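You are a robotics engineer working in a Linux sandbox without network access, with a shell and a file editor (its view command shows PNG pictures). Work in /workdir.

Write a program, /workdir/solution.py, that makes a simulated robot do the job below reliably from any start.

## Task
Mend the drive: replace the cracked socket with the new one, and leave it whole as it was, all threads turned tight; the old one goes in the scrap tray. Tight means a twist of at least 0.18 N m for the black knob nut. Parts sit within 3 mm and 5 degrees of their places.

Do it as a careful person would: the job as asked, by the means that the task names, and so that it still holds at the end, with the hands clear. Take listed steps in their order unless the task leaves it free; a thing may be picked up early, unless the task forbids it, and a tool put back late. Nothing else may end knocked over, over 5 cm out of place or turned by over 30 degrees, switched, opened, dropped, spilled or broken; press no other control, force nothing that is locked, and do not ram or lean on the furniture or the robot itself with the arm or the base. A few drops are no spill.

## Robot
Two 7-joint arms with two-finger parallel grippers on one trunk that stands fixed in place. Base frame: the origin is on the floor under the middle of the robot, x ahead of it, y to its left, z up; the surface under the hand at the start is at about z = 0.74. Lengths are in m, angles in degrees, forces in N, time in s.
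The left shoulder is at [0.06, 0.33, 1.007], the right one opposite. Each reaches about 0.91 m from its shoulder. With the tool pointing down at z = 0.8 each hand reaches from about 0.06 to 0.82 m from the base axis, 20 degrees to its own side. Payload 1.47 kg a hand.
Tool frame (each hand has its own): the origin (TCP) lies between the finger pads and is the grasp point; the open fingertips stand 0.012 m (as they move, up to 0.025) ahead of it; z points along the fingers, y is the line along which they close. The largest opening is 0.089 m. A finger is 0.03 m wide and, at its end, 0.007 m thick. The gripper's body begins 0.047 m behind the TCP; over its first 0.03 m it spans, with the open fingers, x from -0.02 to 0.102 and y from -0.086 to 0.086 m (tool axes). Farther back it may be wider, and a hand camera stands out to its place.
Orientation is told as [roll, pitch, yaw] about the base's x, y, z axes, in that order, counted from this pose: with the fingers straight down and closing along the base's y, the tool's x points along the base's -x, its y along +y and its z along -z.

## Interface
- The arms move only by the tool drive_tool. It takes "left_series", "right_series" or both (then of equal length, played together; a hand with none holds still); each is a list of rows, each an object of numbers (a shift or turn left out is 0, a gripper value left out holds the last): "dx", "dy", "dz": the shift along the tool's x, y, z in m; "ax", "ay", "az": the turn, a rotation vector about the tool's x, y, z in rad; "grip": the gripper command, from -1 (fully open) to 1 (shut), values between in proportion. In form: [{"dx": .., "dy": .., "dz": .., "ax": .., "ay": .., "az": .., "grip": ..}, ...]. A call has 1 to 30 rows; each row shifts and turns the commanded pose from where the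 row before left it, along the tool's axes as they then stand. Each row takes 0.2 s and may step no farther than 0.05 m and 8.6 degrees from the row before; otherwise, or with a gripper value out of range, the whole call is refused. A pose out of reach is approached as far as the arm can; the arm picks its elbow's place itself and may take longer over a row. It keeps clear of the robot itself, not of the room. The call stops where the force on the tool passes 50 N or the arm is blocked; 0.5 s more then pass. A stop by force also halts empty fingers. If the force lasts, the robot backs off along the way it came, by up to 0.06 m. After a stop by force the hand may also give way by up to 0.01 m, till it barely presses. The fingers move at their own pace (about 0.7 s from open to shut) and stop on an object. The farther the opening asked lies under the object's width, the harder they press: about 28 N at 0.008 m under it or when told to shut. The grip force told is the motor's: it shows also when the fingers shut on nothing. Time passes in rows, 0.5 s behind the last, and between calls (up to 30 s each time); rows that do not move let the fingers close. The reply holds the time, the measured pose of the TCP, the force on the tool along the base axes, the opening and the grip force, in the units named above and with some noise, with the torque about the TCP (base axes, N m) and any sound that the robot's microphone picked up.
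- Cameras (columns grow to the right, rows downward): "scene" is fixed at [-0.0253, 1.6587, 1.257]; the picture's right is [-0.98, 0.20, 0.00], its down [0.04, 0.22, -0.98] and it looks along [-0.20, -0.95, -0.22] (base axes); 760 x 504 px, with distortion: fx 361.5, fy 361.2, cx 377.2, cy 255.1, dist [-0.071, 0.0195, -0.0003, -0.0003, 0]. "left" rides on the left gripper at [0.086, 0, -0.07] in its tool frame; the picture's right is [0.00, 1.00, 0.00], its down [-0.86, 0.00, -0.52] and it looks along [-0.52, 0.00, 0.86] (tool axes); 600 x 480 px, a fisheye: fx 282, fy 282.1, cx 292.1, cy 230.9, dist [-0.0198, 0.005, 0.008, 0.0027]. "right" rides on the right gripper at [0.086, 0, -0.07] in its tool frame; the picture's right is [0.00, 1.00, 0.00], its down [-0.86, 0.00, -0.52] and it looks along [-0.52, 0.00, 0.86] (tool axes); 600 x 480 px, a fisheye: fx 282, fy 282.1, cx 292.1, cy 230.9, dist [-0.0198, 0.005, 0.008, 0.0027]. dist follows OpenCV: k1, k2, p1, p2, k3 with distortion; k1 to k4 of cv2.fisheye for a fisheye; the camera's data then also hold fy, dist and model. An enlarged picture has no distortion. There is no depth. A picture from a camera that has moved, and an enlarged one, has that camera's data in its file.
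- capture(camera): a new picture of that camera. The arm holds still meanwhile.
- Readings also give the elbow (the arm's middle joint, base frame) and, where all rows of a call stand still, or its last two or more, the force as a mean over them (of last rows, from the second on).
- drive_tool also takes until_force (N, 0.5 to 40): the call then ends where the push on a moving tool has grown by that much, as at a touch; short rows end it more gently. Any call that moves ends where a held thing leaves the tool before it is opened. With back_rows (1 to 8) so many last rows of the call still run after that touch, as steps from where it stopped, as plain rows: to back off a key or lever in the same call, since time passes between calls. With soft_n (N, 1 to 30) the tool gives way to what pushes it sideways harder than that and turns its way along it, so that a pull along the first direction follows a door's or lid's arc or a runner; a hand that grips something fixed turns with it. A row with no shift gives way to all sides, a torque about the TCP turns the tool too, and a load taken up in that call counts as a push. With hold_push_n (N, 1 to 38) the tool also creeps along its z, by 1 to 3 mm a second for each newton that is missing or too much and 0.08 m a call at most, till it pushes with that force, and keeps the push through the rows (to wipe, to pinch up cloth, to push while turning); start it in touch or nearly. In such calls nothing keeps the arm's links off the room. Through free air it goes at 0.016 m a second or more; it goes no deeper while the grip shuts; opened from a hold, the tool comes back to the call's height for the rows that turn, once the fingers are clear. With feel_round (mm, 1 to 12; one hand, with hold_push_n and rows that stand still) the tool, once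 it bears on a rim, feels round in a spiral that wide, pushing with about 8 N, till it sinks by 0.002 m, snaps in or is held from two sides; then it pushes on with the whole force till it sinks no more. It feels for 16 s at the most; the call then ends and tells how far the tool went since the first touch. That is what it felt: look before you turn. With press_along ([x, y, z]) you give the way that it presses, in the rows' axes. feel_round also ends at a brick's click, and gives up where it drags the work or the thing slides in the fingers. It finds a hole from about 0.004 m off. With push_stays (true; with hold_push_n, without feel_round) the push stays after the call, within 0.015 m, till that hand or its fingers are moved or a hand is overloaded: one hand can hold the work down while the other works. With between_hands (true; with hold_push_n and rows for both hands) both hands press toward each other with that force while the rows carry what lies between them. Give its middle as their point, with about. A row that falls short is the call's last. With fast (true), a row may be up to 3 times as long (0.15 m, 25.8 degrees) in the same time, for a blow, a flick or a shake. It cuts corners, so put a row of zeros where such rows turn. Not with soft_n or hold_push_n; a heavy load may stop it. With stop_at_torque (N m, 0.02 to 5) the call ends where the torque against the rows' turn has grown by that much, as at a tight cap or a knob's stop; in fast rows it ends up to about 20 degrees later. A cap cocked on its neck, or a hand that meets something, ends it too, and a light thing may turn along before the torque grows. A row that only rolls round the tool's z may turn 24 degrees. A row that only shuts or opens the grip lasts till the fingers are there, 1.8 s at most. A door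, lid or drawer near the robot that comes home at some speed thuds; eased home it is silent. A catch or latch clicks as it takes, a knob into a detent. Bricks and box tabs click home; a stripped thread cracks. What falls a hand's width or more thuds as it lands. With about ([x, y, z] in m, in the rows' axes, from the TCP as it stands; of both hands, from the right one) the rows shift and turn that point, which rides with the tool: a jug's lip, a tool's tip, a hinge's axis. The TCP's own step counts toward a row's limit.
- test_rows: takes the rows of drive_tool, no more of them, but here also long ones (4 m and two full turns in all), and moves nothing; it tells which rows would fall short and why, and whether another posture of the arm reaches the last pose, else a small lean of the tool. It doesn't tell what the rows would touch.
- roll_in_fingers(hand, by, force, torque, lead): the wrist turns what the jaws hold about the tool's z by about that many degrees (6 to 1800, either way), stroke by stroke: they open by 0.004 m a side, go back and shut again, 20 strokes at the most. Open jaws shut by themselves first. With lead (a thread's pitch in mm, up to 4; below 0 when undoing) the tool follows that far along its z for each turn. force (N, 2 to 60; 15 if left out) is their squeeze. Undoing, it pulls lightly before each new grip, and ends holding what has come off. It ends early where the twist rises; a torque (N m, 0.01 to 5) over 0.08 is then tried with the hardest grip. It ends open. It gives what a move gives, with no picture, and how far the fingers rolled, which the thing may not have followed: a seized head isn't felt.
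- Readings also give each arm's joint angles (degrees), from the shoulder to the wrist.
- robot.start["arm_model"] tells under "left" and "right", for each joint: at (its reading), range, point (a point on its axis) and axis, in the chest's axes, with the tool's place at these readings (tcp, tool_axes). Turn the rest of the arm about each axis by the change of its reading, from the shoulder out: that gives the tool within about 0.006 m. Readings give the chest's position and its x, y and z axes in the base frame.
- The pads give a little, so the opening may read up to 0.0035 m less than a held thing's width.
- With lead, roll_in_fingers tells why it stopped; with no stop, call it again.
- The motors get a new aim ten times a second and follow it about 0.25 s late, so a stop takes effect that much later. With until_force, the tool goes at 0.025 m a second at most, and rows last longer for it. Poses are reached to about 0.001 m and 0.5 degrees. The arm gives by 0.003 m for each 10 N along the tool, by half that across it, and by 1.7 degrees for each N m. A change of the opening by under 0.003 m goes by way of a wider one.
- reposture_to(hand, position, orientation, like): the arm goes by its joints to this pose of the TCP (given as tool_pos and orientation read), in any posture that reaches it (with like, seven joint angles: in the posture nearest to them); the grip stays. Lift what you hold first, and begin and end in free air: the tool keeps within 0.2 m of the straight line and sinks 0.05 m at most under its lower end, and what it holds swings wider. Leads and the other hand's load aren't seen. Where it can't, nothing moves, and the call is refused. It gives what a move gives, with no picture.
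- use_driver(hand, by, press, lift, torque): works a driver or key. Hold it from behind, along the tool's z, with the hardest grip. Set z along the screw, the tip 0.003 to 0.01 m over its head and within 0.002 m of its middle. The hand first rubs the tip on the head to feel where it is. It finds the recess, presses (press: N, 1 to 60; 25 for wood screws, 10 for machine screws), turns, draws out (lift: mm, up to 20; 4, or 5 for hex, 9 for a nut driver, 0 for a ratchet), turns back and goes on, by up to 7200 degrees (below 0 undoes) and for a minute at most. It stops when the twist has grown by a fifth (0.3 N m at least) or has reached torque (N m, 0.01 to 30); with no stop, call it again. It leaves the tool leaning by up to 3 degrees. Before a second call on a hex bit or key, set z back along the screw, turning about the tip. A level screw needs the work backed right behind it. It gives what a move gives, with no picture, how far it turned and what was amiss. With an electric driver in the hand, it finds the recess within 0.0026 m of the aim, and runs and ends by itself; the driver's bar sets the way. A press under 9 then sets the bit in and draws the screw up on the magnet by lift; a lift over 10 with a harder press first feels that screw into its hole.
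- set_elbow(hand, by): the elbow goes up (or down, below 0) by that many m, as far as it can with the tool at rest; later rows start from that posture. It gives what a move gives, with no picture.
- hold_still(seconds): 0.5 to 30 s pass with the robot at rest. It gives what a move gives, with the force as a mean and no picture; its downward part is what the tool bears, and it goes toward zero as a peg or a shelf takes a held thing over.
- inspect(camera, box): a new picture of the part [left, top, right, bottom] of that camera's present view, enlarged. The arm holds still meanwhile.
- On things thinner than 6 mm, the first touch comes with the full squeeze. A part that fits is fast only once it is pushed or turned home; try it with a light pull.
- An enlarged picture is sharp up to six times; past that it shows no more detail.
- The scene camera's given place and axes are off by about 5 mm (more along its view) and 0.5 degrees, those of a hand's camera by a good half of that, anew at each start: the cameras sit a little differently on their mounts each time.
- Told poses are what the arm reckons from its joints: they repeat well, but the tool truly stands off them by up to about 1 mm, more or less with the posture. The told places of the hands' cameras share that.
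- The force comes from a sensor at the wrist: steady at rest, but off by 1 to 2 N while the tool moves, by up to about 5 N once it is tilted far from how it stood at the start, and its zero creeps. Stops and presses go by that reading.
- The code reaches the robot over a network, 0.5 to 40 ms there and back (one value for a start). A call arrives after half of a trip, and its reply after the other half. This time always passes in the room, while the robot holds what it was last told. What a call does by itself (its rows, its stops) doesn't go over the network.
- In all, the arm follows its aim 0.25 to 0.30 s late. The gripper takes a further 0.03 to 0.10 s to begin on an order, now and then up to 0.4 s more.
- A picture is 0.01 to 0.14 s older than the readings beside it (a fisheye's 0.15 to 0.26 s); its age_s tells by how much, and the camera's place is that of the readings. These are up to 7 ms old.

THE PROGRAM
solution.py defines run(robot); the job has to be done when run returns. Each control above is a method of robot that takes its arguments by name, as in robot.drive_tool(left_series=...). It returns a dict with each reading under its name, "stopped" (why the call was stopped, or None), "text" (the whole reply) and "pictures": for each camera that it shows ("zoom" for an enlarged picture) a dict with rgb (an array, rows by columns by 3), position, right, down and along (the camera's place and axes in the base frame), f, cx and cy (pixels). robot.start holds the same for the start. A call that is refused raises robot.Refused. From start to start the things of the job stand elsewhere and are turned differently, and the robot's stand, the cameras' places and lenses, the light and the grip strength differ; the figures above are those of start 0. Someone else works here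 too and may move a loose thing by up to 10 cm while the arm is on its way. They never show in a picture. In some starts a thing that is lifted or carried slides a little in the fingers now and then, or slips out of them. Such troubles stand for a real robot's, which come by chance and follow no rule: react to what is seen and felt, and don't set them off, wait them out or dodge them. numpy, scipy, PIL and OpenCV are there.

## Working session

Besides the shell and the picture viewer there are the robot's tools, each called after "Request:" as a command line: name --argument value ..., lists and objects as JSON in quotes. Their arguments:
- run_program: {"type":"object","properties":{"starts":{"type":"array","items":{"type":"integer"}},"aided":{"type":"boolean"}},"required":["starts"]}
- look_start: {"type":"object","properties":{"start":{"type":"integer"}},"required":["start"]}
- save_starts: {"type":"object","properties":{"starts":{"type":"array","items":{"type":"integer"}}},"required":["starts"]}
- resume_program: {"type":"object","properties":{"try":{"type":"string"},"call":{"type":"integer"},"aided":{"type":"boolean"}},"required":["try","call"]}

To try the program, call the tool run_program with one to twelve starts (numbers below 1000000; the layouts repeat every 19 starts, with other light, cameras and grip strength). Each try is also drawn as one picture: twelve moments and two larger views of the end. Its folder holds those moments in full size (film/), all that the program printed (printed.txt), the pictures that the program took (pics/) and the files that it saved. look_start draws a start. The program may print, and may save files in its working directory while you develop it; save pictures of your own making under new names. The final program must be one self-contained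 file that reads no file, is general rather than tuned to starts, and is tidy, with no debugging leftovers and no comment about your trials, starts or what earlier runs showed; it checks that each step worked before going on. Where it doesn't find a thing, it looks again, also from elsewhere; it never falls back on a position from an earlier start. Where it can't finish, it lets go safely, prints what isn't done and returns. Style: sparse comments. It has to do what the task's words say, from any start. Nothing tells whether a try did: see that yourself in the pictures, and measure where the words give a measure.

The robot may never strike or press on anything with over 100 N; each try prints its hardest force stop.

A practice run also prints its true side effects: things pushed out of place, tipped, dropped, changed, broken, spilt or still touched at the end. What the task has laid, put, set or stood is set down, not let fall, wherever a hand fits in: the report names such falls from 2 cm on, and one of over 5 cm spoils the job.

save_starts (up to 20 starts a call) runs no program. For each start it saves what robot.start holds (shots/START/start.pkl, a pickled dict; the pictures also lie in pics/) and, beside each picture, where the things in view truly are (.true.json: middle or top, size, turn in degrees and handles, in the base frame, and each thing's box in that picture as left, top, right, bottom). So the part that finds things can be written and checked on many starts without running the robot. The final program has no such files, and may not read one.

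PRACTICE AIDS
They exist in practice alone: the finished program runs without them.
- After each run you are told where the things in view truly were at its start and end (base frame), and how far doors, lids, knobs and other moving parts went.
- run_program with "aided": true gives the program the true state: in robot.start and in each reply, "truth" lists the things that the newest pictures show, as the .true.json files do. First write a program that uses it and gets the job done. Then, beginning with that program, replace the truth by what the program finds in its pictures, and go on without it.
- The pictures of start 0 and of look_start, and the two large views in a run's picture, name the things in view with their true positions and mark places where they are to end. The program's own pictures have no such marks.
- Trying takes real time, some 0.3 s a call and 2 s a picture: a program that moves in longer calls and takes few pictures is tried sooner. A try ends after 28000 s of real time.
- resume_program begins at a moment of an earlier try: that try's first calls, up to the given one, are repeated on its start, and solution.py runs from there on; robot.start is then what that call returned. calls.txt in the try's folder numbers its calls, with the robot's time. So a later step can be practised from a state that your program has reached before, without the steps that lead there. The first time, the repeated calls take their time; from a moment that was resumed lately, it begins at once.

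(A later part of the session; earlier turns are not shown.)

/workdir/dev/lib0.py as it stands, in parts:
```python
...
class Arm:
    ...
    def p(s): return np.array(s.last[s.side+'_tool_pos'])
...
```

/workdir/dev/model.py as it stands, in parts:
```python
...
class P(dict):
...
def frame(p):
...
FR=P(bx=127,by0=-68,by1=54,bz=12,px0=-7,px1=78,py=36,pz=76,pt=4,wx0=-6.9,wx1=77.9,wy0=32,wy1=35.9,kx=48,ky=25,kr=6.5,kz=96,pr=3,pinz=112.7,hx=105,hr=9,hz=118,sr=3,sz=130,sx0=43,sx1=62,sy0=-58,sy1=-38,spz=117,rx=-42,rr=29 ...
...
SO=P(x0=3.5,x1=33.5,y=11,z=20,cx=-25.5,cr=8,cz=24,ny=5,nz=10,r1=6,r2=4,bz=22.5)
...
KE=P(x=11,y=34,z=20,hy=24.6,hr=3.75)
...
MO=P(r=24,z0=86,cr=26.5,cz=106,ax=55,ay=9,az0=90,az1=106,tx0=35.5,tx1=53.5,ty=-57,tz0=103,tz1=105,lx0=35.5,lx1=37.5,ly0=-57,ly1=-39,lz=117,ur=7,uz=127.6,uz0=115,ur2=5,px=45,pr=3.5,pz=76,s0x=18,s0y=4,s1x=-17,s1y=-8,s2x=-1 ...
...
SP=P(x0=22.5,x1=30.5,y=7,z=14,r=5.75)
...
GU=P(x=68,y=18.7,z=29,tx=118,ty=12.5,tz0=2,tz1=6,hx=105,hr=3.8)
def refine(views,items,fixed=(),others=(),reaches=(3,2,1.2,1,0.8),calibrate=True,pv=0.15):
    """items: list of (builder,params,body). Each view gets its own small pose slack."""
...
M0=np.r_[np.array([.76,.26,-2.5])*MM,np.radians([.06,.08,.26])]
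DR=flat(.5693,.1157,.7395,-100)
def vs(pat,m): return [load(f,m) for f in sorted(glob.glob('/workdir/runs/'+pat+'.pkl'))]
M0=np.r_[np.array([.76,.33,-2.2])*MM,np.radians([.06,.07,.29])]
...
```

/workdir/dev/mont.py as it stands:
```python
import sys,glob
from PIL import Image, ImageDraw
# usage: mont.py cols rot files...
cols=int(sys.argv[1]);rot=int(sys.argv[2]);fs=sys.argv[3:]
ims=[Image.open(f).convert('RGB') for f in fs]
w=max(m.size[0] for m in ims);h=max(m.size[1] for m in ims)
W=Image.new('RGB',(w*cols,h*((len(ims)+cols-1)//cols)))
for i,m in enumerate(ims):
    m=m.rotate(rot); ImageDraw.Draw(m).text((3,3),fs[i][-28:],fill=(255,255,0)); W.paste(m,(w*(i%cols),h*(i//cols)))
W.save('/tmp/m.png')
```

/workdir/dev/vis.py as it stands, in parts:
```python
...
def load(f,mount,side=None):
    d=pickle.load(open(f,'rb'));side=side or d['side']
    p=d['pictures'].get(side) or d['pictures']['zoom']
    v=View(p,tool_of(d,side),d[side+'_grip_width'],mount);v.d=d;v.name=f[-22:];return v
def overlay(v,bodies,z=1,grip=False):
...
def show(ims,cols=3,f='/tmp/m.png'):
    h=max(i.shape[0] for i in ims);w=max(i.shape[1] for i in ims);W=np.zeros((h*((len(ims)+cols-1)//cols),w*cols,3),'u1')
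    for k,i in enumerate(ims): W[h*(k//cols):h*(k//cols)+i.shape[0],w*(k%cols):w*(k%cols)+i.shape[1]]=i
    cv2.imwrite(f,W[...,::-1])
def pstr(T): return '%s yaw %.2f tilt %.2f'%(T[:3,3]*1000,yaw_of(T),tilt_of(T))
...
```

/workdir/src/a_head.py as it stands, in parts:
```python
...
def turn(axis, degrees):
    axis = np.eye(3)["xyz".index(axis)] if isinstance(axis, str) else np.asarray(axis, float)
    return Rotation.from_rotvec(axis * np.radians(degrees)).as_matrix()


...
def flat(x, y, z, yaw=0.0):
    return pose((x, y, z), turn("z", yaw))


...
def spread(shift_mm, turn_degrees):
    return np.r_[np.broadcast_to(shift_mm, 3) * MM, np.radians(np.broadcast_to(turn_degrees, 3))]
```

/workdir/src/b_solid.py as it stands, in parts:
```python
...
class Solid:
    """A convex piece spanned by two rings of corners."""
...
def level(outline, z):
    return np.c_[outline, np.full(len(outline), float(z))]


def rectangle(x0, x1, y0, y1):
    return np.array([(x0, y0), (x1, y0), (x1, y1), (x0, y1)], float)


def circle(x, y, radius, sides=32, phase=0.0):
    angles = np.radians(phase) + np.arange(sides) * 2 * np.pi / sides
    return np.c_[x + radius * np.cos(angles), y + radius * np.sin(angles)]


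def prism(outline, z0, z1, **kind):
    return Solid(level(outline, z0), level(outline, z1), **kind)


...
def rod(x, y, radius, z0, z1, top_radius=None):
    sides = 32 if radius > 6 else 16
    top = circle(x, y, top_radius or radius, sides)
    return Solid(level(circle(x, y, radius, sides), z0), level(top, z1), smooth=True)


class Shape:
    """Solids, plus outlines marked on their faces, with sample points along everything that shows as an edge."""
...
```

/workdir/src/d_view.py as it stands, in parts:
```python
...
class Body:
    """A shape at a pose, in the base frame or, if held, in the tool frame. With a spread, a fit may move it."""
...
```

View /tmp/m.png

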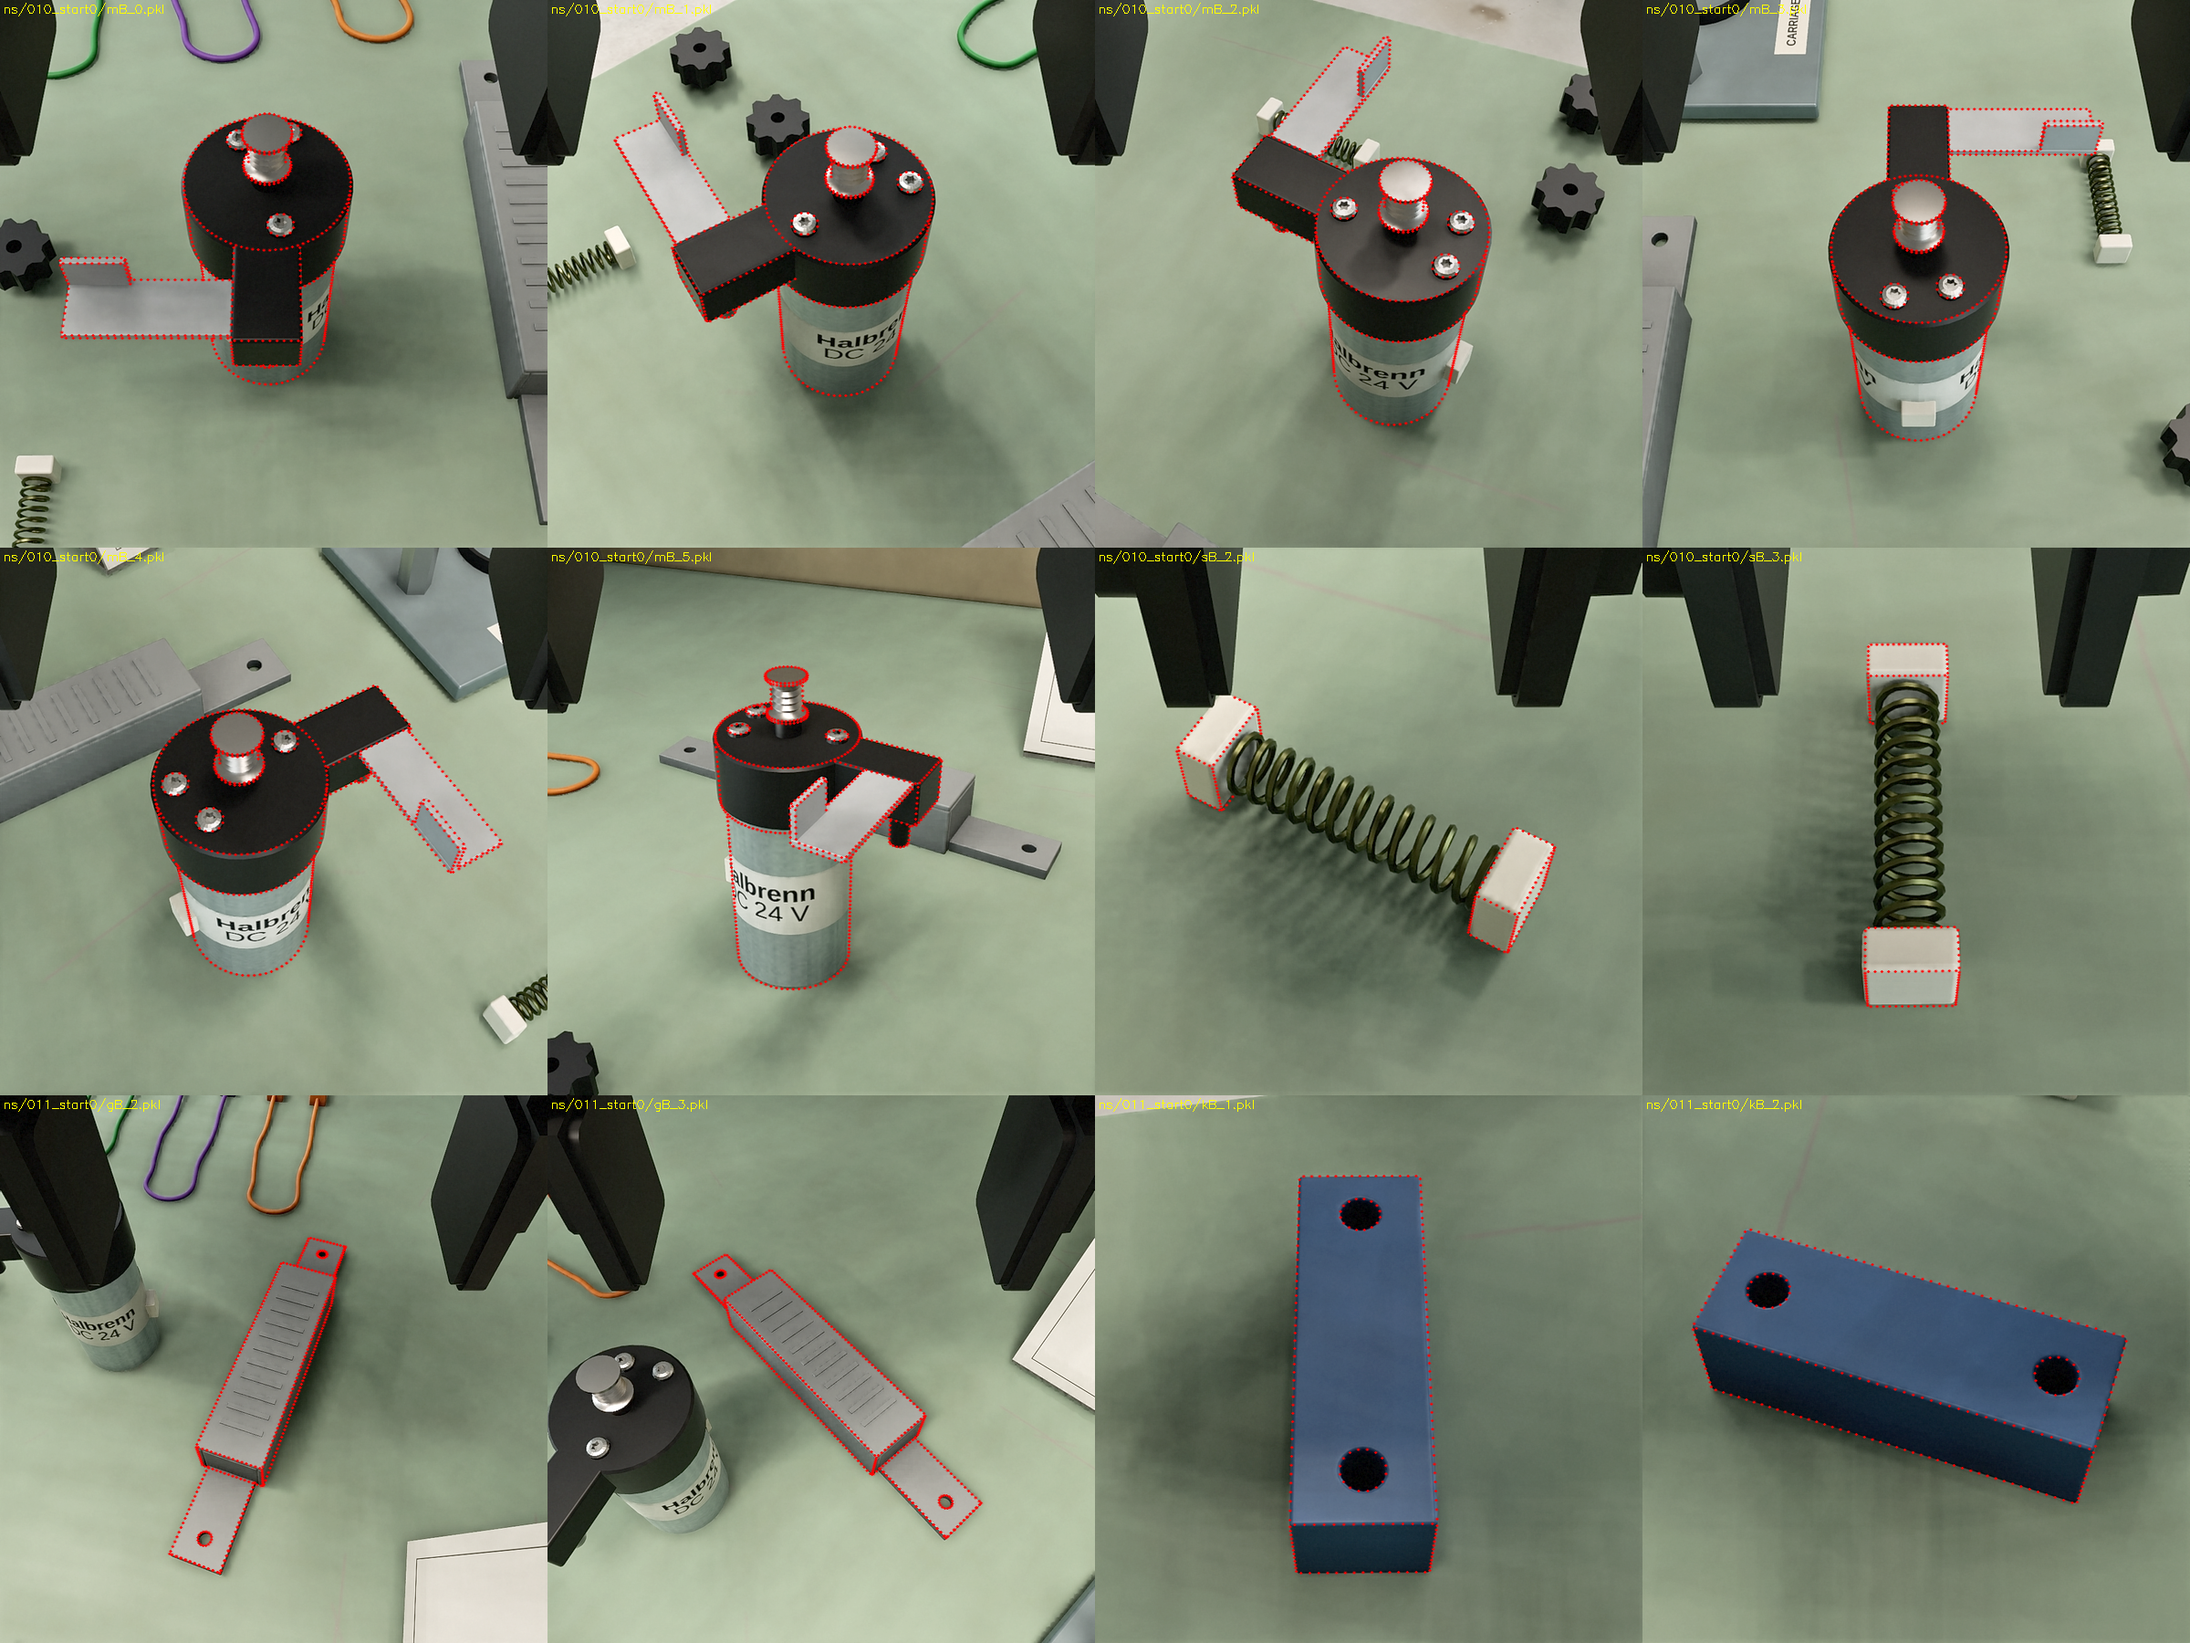

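View /tmp/m2.png

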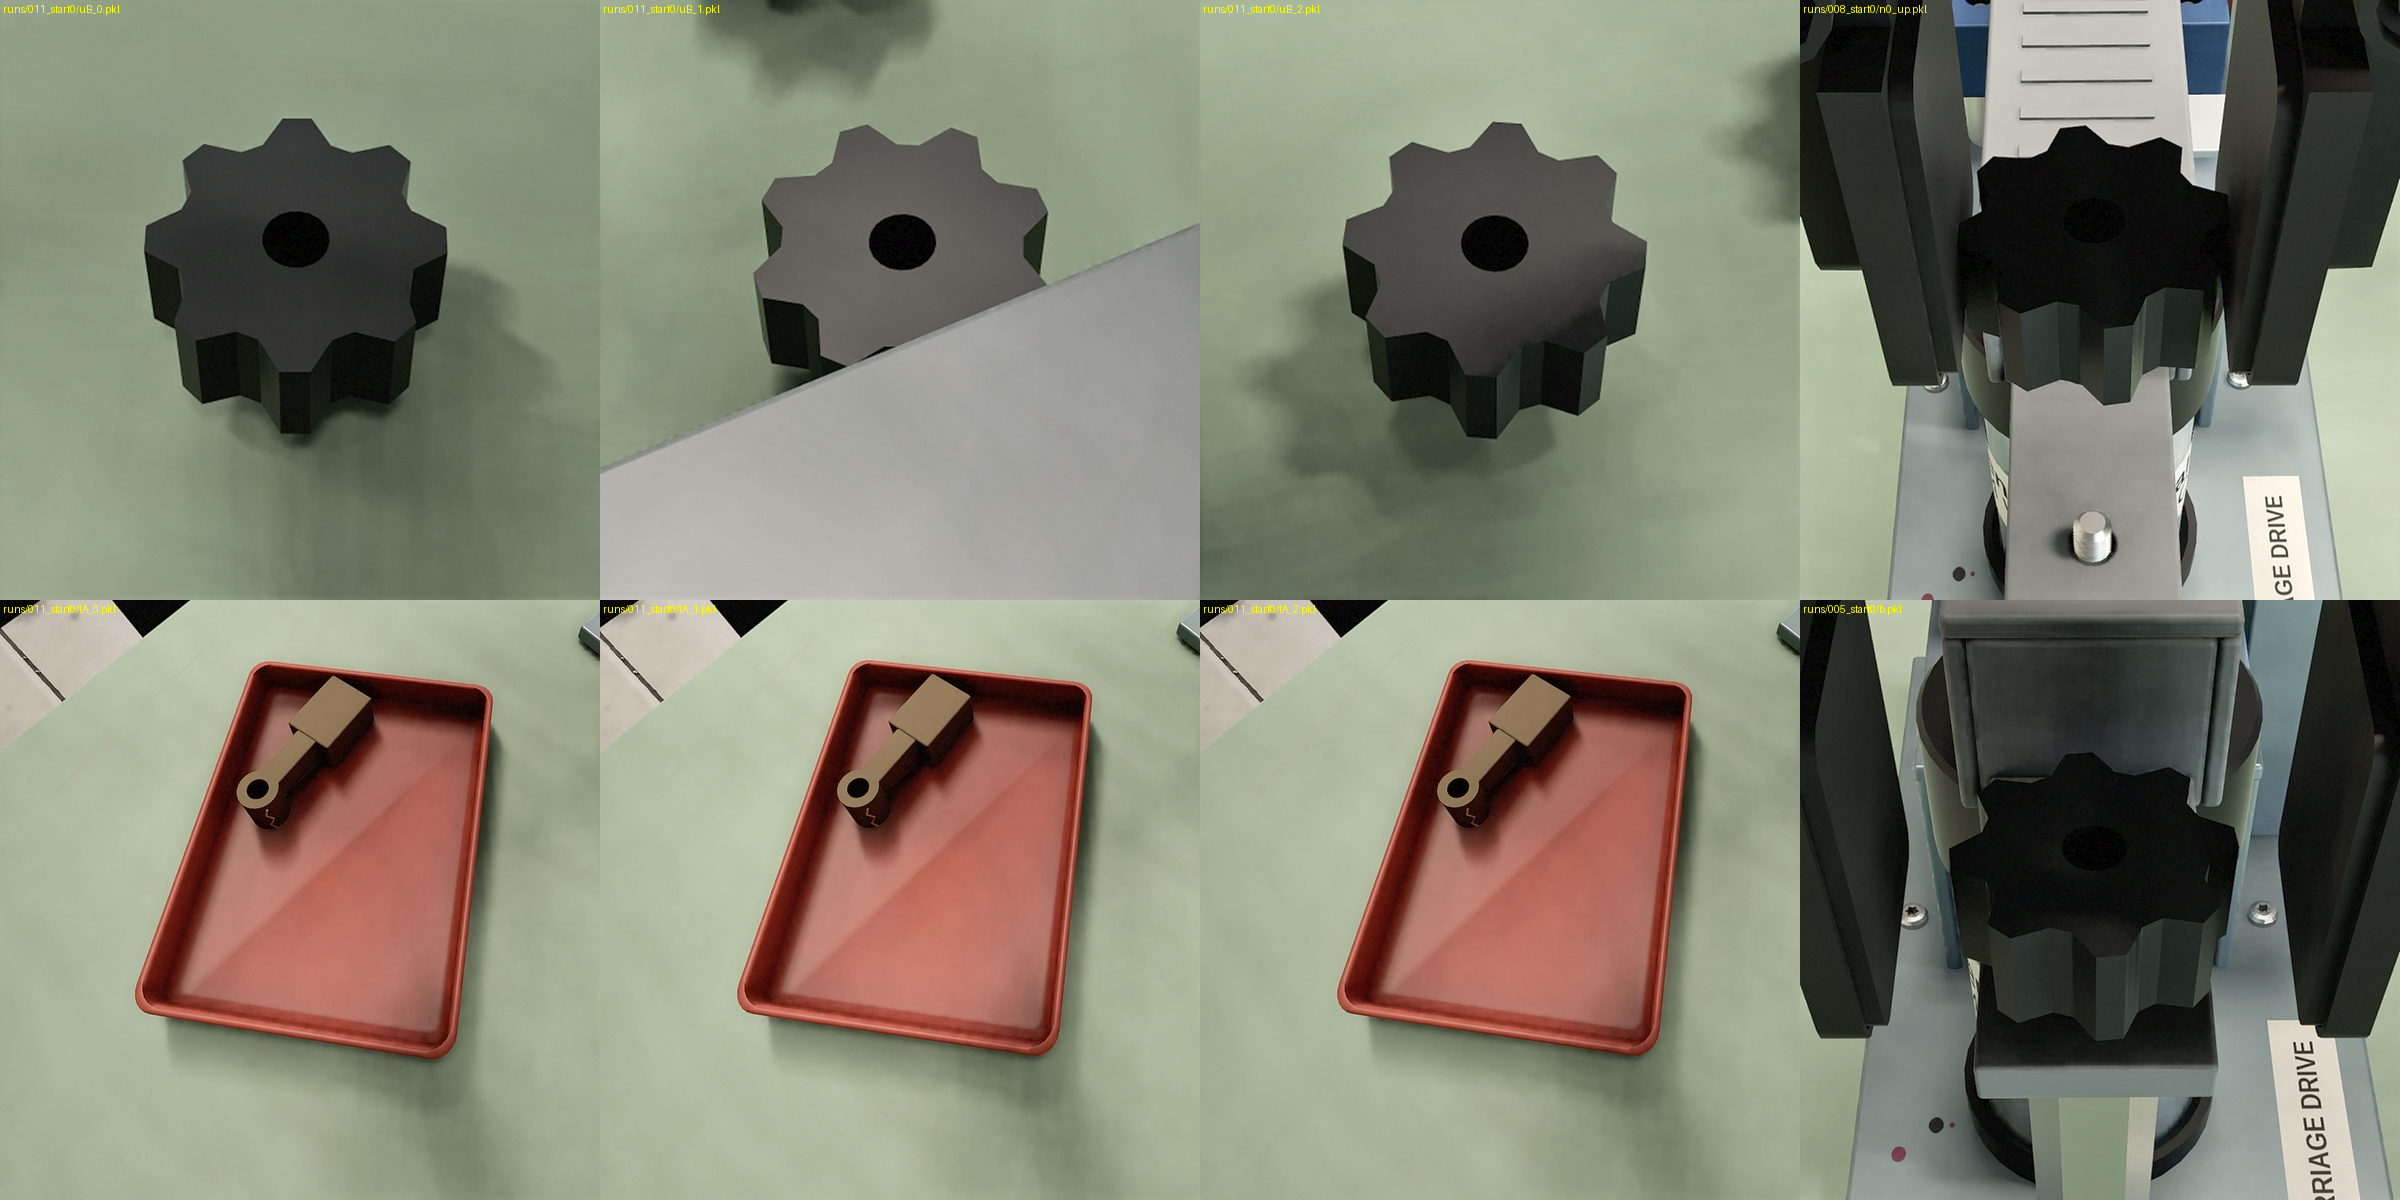

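```bash
cd /workdir; cat >> dev/model.py <<'E'
MO.update(r=24.00,z0=79,cr=26.1,cz=105.05,ax=55.6,ay=9.80,az0=88.5,az1=104.8,tx0=36.05,tx1=54.00,ty=-56.9,tz0=103,tz1=104.75,lx0=36.1,lx1=38,ly0=-56.85,ly1=-39.1,lz=116.75,ur=7.25,uz=127.25,uz0=113.03,ur2=5.62,px=46,pr=3.50,pz=73,s0x=18,s0y=4,s1x=-15,s1y=-9,s2x=-18,s2y=7,sr=4.15,sz=106.5)
SP.update(x0=23.55,x1=30.45,y=6.8,z=13.65)
GU.update(x=67.9,y=18.3,z=28.6,tx=118,ty=13.85,tz0=1,tz1=5.8,hx=105,hr=3.65)
KE.update(x=10.95,y=33.95,z=20,hy=25,hr=3.65)
def nut(p):
    lobe=np.array([(p.ro,p.wo),(p.ri,p.wi),(-p.ri,p.wi),(-p.ro,p.wo),(-p.ro,-p.wo),(-p.ri,-p.wi),(p.ri,-p.wi),(p.ro,-p.wo)])
    s=[prism(lobe@turn('z',a)[:2,:2],p.z0,p.z1) for a in (0,45,90,135)]
    s+=[prism(circle(0,0,p.rc,16),p.z0,p.z1,drawn=False),rod(0,0,p.hub,0,p.z0)]
    return Shape(s,[(level(circle(0,0,p.hr,16),p.z1),1)],1.2)
NU=P(ro=14.93,wo=1.47,ri=11.5,wi=3.5,z0=7,z1=20,rc=12,hub=7,hr=3.25)
def tray(p):
    return Shape([Solid(level(rectangle(-p.x0,p.x0,-p.y0,p.y0),0),level(rectangle(-p.x,p.x,-p.y,p.y),p.z))],[(level(rectangle(-p.xi,p.xi,-p.yi,p.yi),p.z),1)],4)
TR=P(x0=65,y0=50,x=70,y=55,z=25,xi=67,yi=52)
E
cat > dev/r3.py <<'E'
exec(open('/workdir/dev/model.py').read())
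ims=[]
def one(f,p,pat,T,n=4,fixed=(),**k):
    V=vs(pat,M0.copy());b=Body(f(p),T,spread((5,5,.3),(.2,.2,5)))
    fit(V,[b],(6,4,2));refine(V,[(f,p,b)],calibrate=False,fixed=fixed,**k);ims.extend(overlay(v,[b]) for v in V[-n:])
one(nut,NU,'011*/uB_[02]',flat(.4,.45,.7395,-176),2,fixed=('rc',))
def seats(pat,parts,n=2,cal=False):
    m=M0.copy();V=vs(pat,m);F=Body(frame(FR),DR,spread((3,3,.3),(.2,.2,2)))
    B=[Body(f(p),DR@flat(*(np.array(c)*MM),a),spread(2,(.5,.5,3))) for f,p,c,a in parts]
    fit(V,[F]+B,(4,3,2,1,1),calibrate=cal)
    print(pat,'frame',pstr(F.T),round(F.match,2),m[:3]*1e3,np.degrees(m[3:]))
    for (f,*_),b in zip(parts,B): print('  ',f.__name__,pstr(inv(F.T)@b.T),round(b.match,2),b.samples)
    ims.extend(overlay(v,[F]+B) for v in V[:n])
so=(socket,SO,(29.5,0,76),0);ke=(keeper,KE,(48,0,96),0);mo=(motor,MO,(-42,0,12),0);sp=(spring,SP,(26.5,-48,117),0);gu=(guard,GU,(0,0,117),0)
seats('010*/cA_*',[so],1)
seats('009*/mA_*',[so,ke,mo,sp],2)
seats('009*/sA_*',[so,ke,mo,sp],2)
seats('009*/gA_*',[so,ke,mo,sp,gu],1)
seats('003*/v?z',[so,ke,mo,sp,gu,(nut,NU,(105,0,123),0),(nut,NU,(-105,0,123),0)],2,True)
seats('003*/v?',[so,ke,mo,sp,gu,(nut,NU,(105,0,123),0),(nut,NU,(-105,0,123),0)],2,True)
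show(ims,4)
E
python3 dev/r3.py
```

```text
nut [400.39 450.19 739.51] yaw -170.58 tilt 0.01 match 0.90
   ro=14.95,wo=1.49,ri=11.51,wi=3.51,z0=7.56,z1=20.58,rc=12.00,hub=7.00,hr=3.38
   loose: {'z0': 0.45, 'z1': 0.38, 'hub': 3.0}
mount [ 0.76  0.33 -2.2 ] [0.06 0.07 0.29]
slack [[ 0.03 -0.03]
 [-0.01  0.01]
 [-0.   -0.  ]]
010*/cA_* frame [569.51 115.92 739.34] yaw -100.06 tilt 0.12 0.84 [ 0.76  0.33 -2.2 ] [0.06 0.07 0.29]
   socket [29.29 -0.07 76.54] yaw 0.27 tilt 0.19 0.81 1336
009*/mA_* frame [569.37 115.88 739.38] yaw -100.08 tilt 0.16 0.69 [ 0.76  0.33 -2.2 ] [0.06 0.07 0.29]
   socket [29.36  0.08 76.25] yaw 0.11 tilt 0.30 0.67 475
   keeper [47.89  0.05 96.81] yaw 0.11 tilt 0.18 0.93 1333
   motor [-42.21  -0.11  12.46] yaw -0.09 tilt 0.14 0.74 2958
   spring [ 27.5  -48.06 117.56] yaw -0.04 tilt 0.30 0.75 900
009*/sA_* frame [569.4  115.94 739.06] yaw -100.13 tilt 0.07 0.87 [ 0.76  0.33 -2.2 ] [0.06 0.07 0.29]
   socket [29.3  -0.01 76.4 ] yaw -0.00 tilt 0.11 0.75 256
   keeper [47.72  0.01 97.05] yaw -0.12 tilt 0.23 0.95 695
   motor [-42.11  -0.51  12.38] yaw -0.09 tilt 0.27 0.87 828
   spring [ 27.45 -48.09 117.85] yaw 0.17 tilt 0.15 0.82 778
009*/gA_* frame [569.56 115.59 739.02] yaw -100.03 tilt 0.24 0.7 [ 0.76  0.33 -2.2 ] [0.06 0.07 0.29]
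   socket [29.39 -0.31 76.98] yaw -1.09 tilt 0.50 0.48 193
   keeper [47.87 -0.03 96.8 ] yaw 0.00 tilt 0.08 0.82 669
   motor [-42.35  -0.16  12.48] yaw 0.05 tilt 0.22 0.71 1255
   spring [ 27.62 -48.08 117.59] yaw -0.09 tilt 0.24 0.68 926
   guard [ -0.18  -0.09 117.96] yaw 0.07 tilt 0.28 0.86 1912Traceback (most recent call last):
  File "/workdir/dev/r3.py", line 19, in <module>
    seats('003*/v?z',[so,ke,mo,sp,gu,(nut,NU,(105,0,123),0),(nut,NU,(-105,0,123),0)],2,True)
    ~~~~~^^^^^^^^^^^^^^^^^^^^^^^^^^^^^^^^^^^^^^^^^^^^^^^^^^^^^^^^^^^^^^^^^^^^^^^^^^^^^^^^^^^
  File "/workdir/dev/r3.py", line 8, in seats
    m=M0.copy();V=vs(pat,m);F=Body(frame(FR),DR,spread((3,3,.3),(.2,.2,2)))
                  ~~^^^^^^^
  File "<string>", line 90, in vs
  File "<string>", line 7, in load
KeyError: 'side'
```

View /tmp/m.png

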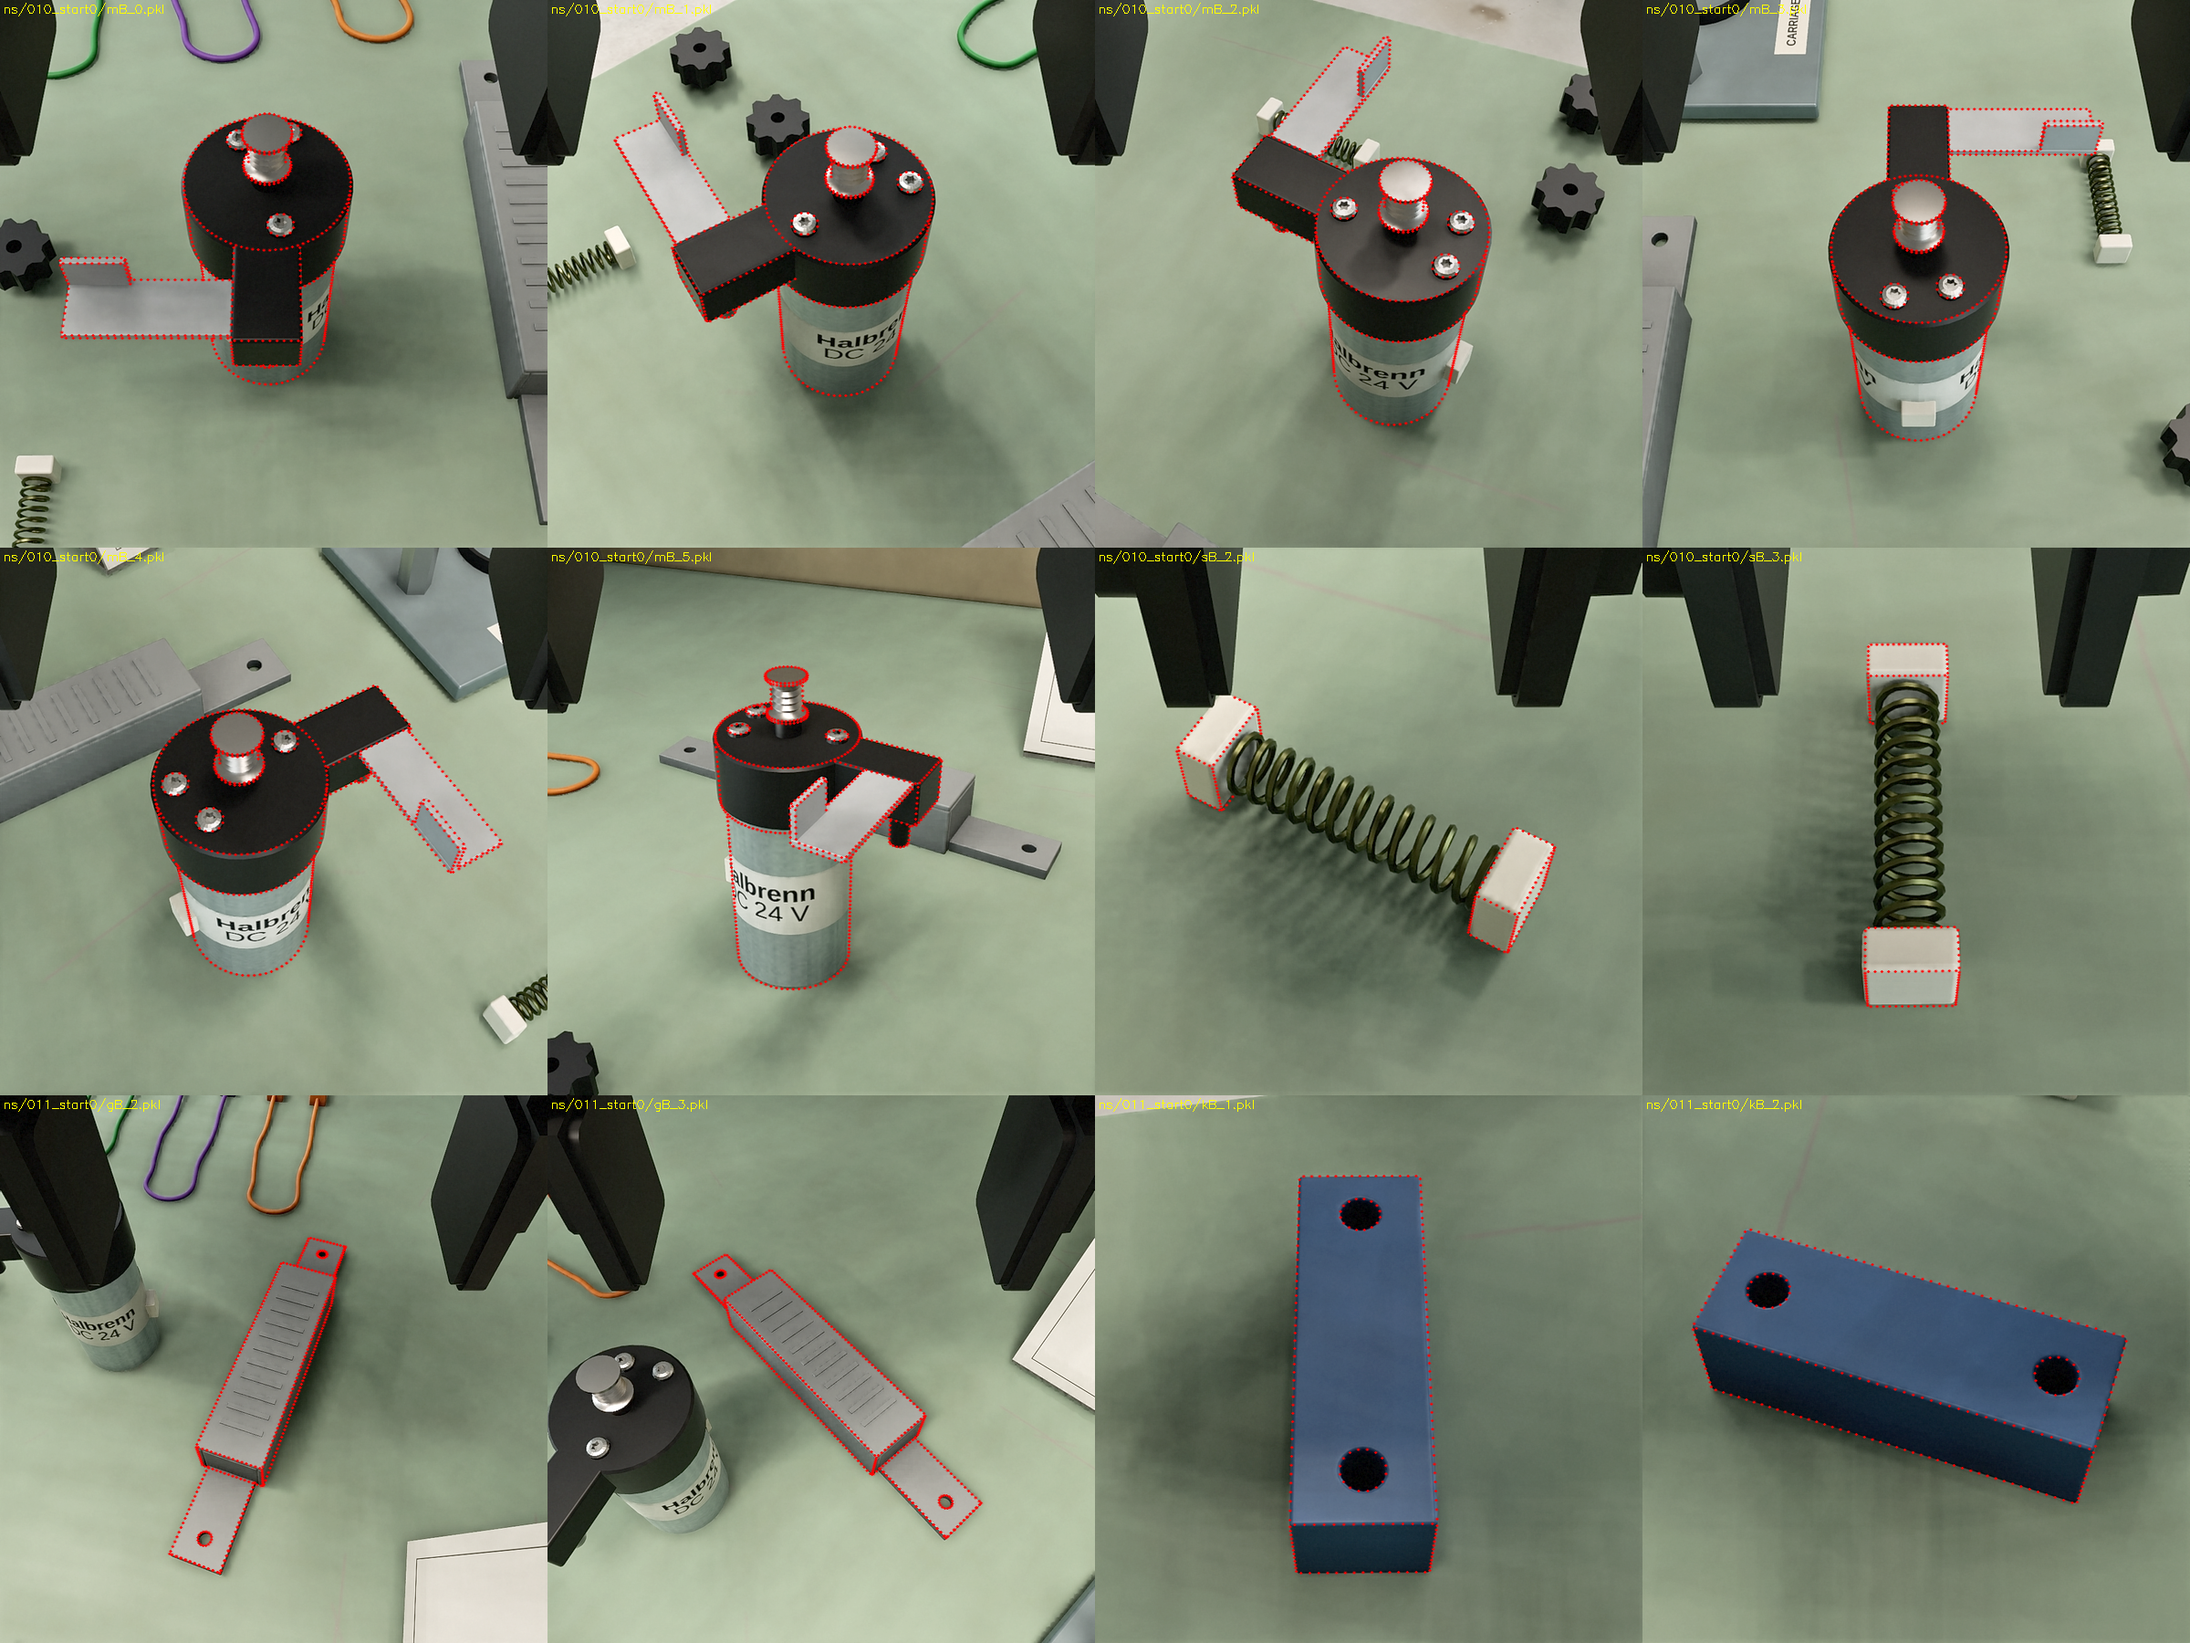

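```bash
cd /workdir; python3 - <<'E'
import pickle,json,numpy as np
for i in range(19):
    d=pickle.load(open(f'shots/{i}/start.pkl','rb'))
    L={}
    for c in ('left','right','scene'):
        for t in json.load(open(f'shots/{i}/pics/000_{c}.true.json')):
            if 'centre' in t: L[t['name']]=t
    f=lambda n:'%s %4d'%(np.round(L[n]['centre'][:2],3),L[n]['yaw']) if n in L else '-'
    print(i,d['chest position'],d['left_tool_pos'],d['right_tool_pos'],'|',f('drive frame'),'|',f('new socket'),'|',f('scrap tray'),'|',f('drive leaflet'))
print(d.keys());print(d['arm_model']['left']);print(d['arm_model']['right'])
E
python3 dev/mont.py 4 180 shots/{1,6,11,13,17,18}/pics/000_{left,right}.png
```

```text
0 [-0.0, 0.0, 1.007] [0.4089, 0.2171, 1.0882] [0.3709, -0.1259, 1.1125] | - | - | - | -
1 [0.0, -0.0001, 1.0071] [0.4143, 0.3365, 1.0581] [0.3189, -0.029, 1.1446] | - | - | - | -
2 [-0.0002, -0.0001, 1.0071] [0.3776, 0.2677, 1.1354] [0.4503, -0.1067, 1.0538] | - | - | - | -
3 [-0.0002, 0.0001, 1.007] [0.4163, 0.2, 1.0401] [0.448, -0.1151, 1.0372] | - | - | - | -
4 [-0.0001, 0.0002, 1.007] [0.318, 0.2282, 1.1458] [0.38, -0.0951, 1.0936] | - | - | - | -
5 [0.0, -0.0, 1.0071] [0.3647, 0.1424, 1.1382] [0.4136, -0.2079, 1.0741] | - | - | - | -
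6 [-0.0001, -0.0001, 1.0071] [0.3469, 0.18, 1.1129] [0.3717, -0.1243, 1.0761] | - | - | - | -
7 [0.0, -0.0, 1.007] [0.3974, 0.236, 1.1007] [0.3892, -0.0459, 1.0861] | - | - | - | -
8 [-0.0, -0.0, 1.0069] [0.4694, 0.3552, 1.0559] [0.4623, -0.0237, 1.1333] | - | - | - | -
9 [0.0001, -0.0001, 1.007] [0.3768, 0.3721, 1.1054] [0.4622, -0.0214, 1.0689] | - | - | - | -
10 [-0.0, 0.0, 1.0072] [0.4848, 0.4533, 1.0997] [0.3896, -0.0395, 1.0731] | - | - | - | -
11 [0.0001, -0.0001, 1.007] [0.3386, 0.1972, 1.1228] [0.4352, -0.157, 1.0517] | - | - | - | -
12 [0.0001, -0.0001, 1.0072] [0.4009, 0.2309, 1.0732] [0.3789, -0.0958, 1.1124] | - | - | - | -
13 [0.0001, 0.0001, 1.007] [0.4001, 0.2323, 1.1072] [0.3776, -0.1043, 1.0678] | - | - | - | -
14 [0.0001, -0.0, 1.007] [0.4329, 0.2412, 1.0391] [0.4555, -0.0829, 1.0501] | - | - | - | -
15 [0.0001, 0.0001, 1.007] [0.4593, 0.3231, 1.051] [0.3795, -0.096, 1.0704] | - | - | - | -
16 [-0.0001, 0.0001, 1.007] [0.3348, 0.2031, 1.1247] [0.3823, -0.084, 1.0688] | - | - | - | -
17 [0.0003, 0.0, 1.0071] [0.3357, 0.202, 1.1327] [0.3657, -0.1396, 1.1344] | - | - | - | -
18 [0.0001, -0.0002, 1.007] [0.3434, 0.1877, 1.1367] [0.3709, -0.1229, 1.0934] | - | - | - | -
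dict_keys(['stopped', 'text', 't', 'left_tool_pos', 'left_orientation', 'left_wrist_force', 'left_moment', 'left_grip_width', 'left_grip_force', 'left_joint angles', 'left_elbow', 'right_tool_pos', 'right_orientation', 'right_wrist_force', 'right_moment', 'right_grip_width', 'right_grip_force', 'right_joint angles', 'right_elbow', 'chest position', 'chest axes', 'pictures', 'arm_model'])
{'at': [68.11, -34.55, -26.95, 115.66, -14.95, 95.66, -136.13], 'range': [[-175.0, 175.0], [-116.0, 118.0], [-175.0, 175.0], [-3.0, 181.0], [-175.0, 175.0], [-95.0, 178.0], [-175.0, 175.0]], 'point': [[0.06, 0.33, 0.0], [0.06, 0.33, 0.0], [-0.0019, 0.4842, 0.2413], [0.0345, 0.4573, 0.2679], [0.2887, 0.2406, 0.3763], [0.2887, 0.2406, 0.3763], [0.3435, 0.1879, 0.2793]], 'axis': [[0.0, 0.0, -1.0], [0.9279, 0.3728, 0.0], [0.2114, -0.5262, -0.8237], [0.688, 0.6787, -0.257], [-0.7173, 0.6897, -0.0989], [0.6931, 0.7208, -0.0003], [-0.0001, 0.0005, 1.0]], 'slides': [False, False, False, False, False, False, False], 'tcp': [0.3435, 0.1878, 0.1295], 'tool_axes': [[-1.0, 0.0001, -0.0001], [0.0001, 1.0, -0.0005], [0.0001, -0.0005, -1.0]]}
{'at': [55.95, -21.31, -17.86, 116.2, -6.39, 84.17, -140.3], 'range': [[-175.0, 175.0], [-116.0, 118.0], [-175.0, 175.0], [-3.0, 181.0], [-175.0, 175.0], [-95.0, 178.0], [-175.0, 175.0]], 'point': [[0.06, -0.33, 0.0], [0.06, -0.33, 0.0], [0.0004, -0.4182, 0.273], [0.0398, -0.3887, 0.2911], [0.3128, -0.1718, 0.3332], [0.3128, -0.1718, 0.3332], [0.3711, -0.123, 0.2362]], 'axis': [[0.0, 0.0, 1.0], [-0.8286, 0.5599, 0.0], [-0.2035, -0.3011, 0.9316], [-0.6287, 0.7696, 0.1115], [0.7633, 0.6381, -0.101], [-0.6413, 0.7673, 0.0008], [0.0, 0.001, -1.0]], 'slides': [False, False, False, False, False, False, False], 'tcp': [0.3711, -0.1228, 0.0864], 'tool_axes': [[-1.0, -0.0033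, 0.0], [-0.0033, 1.0, 0.001], [0.0, 0.001, -1.0]]}
```

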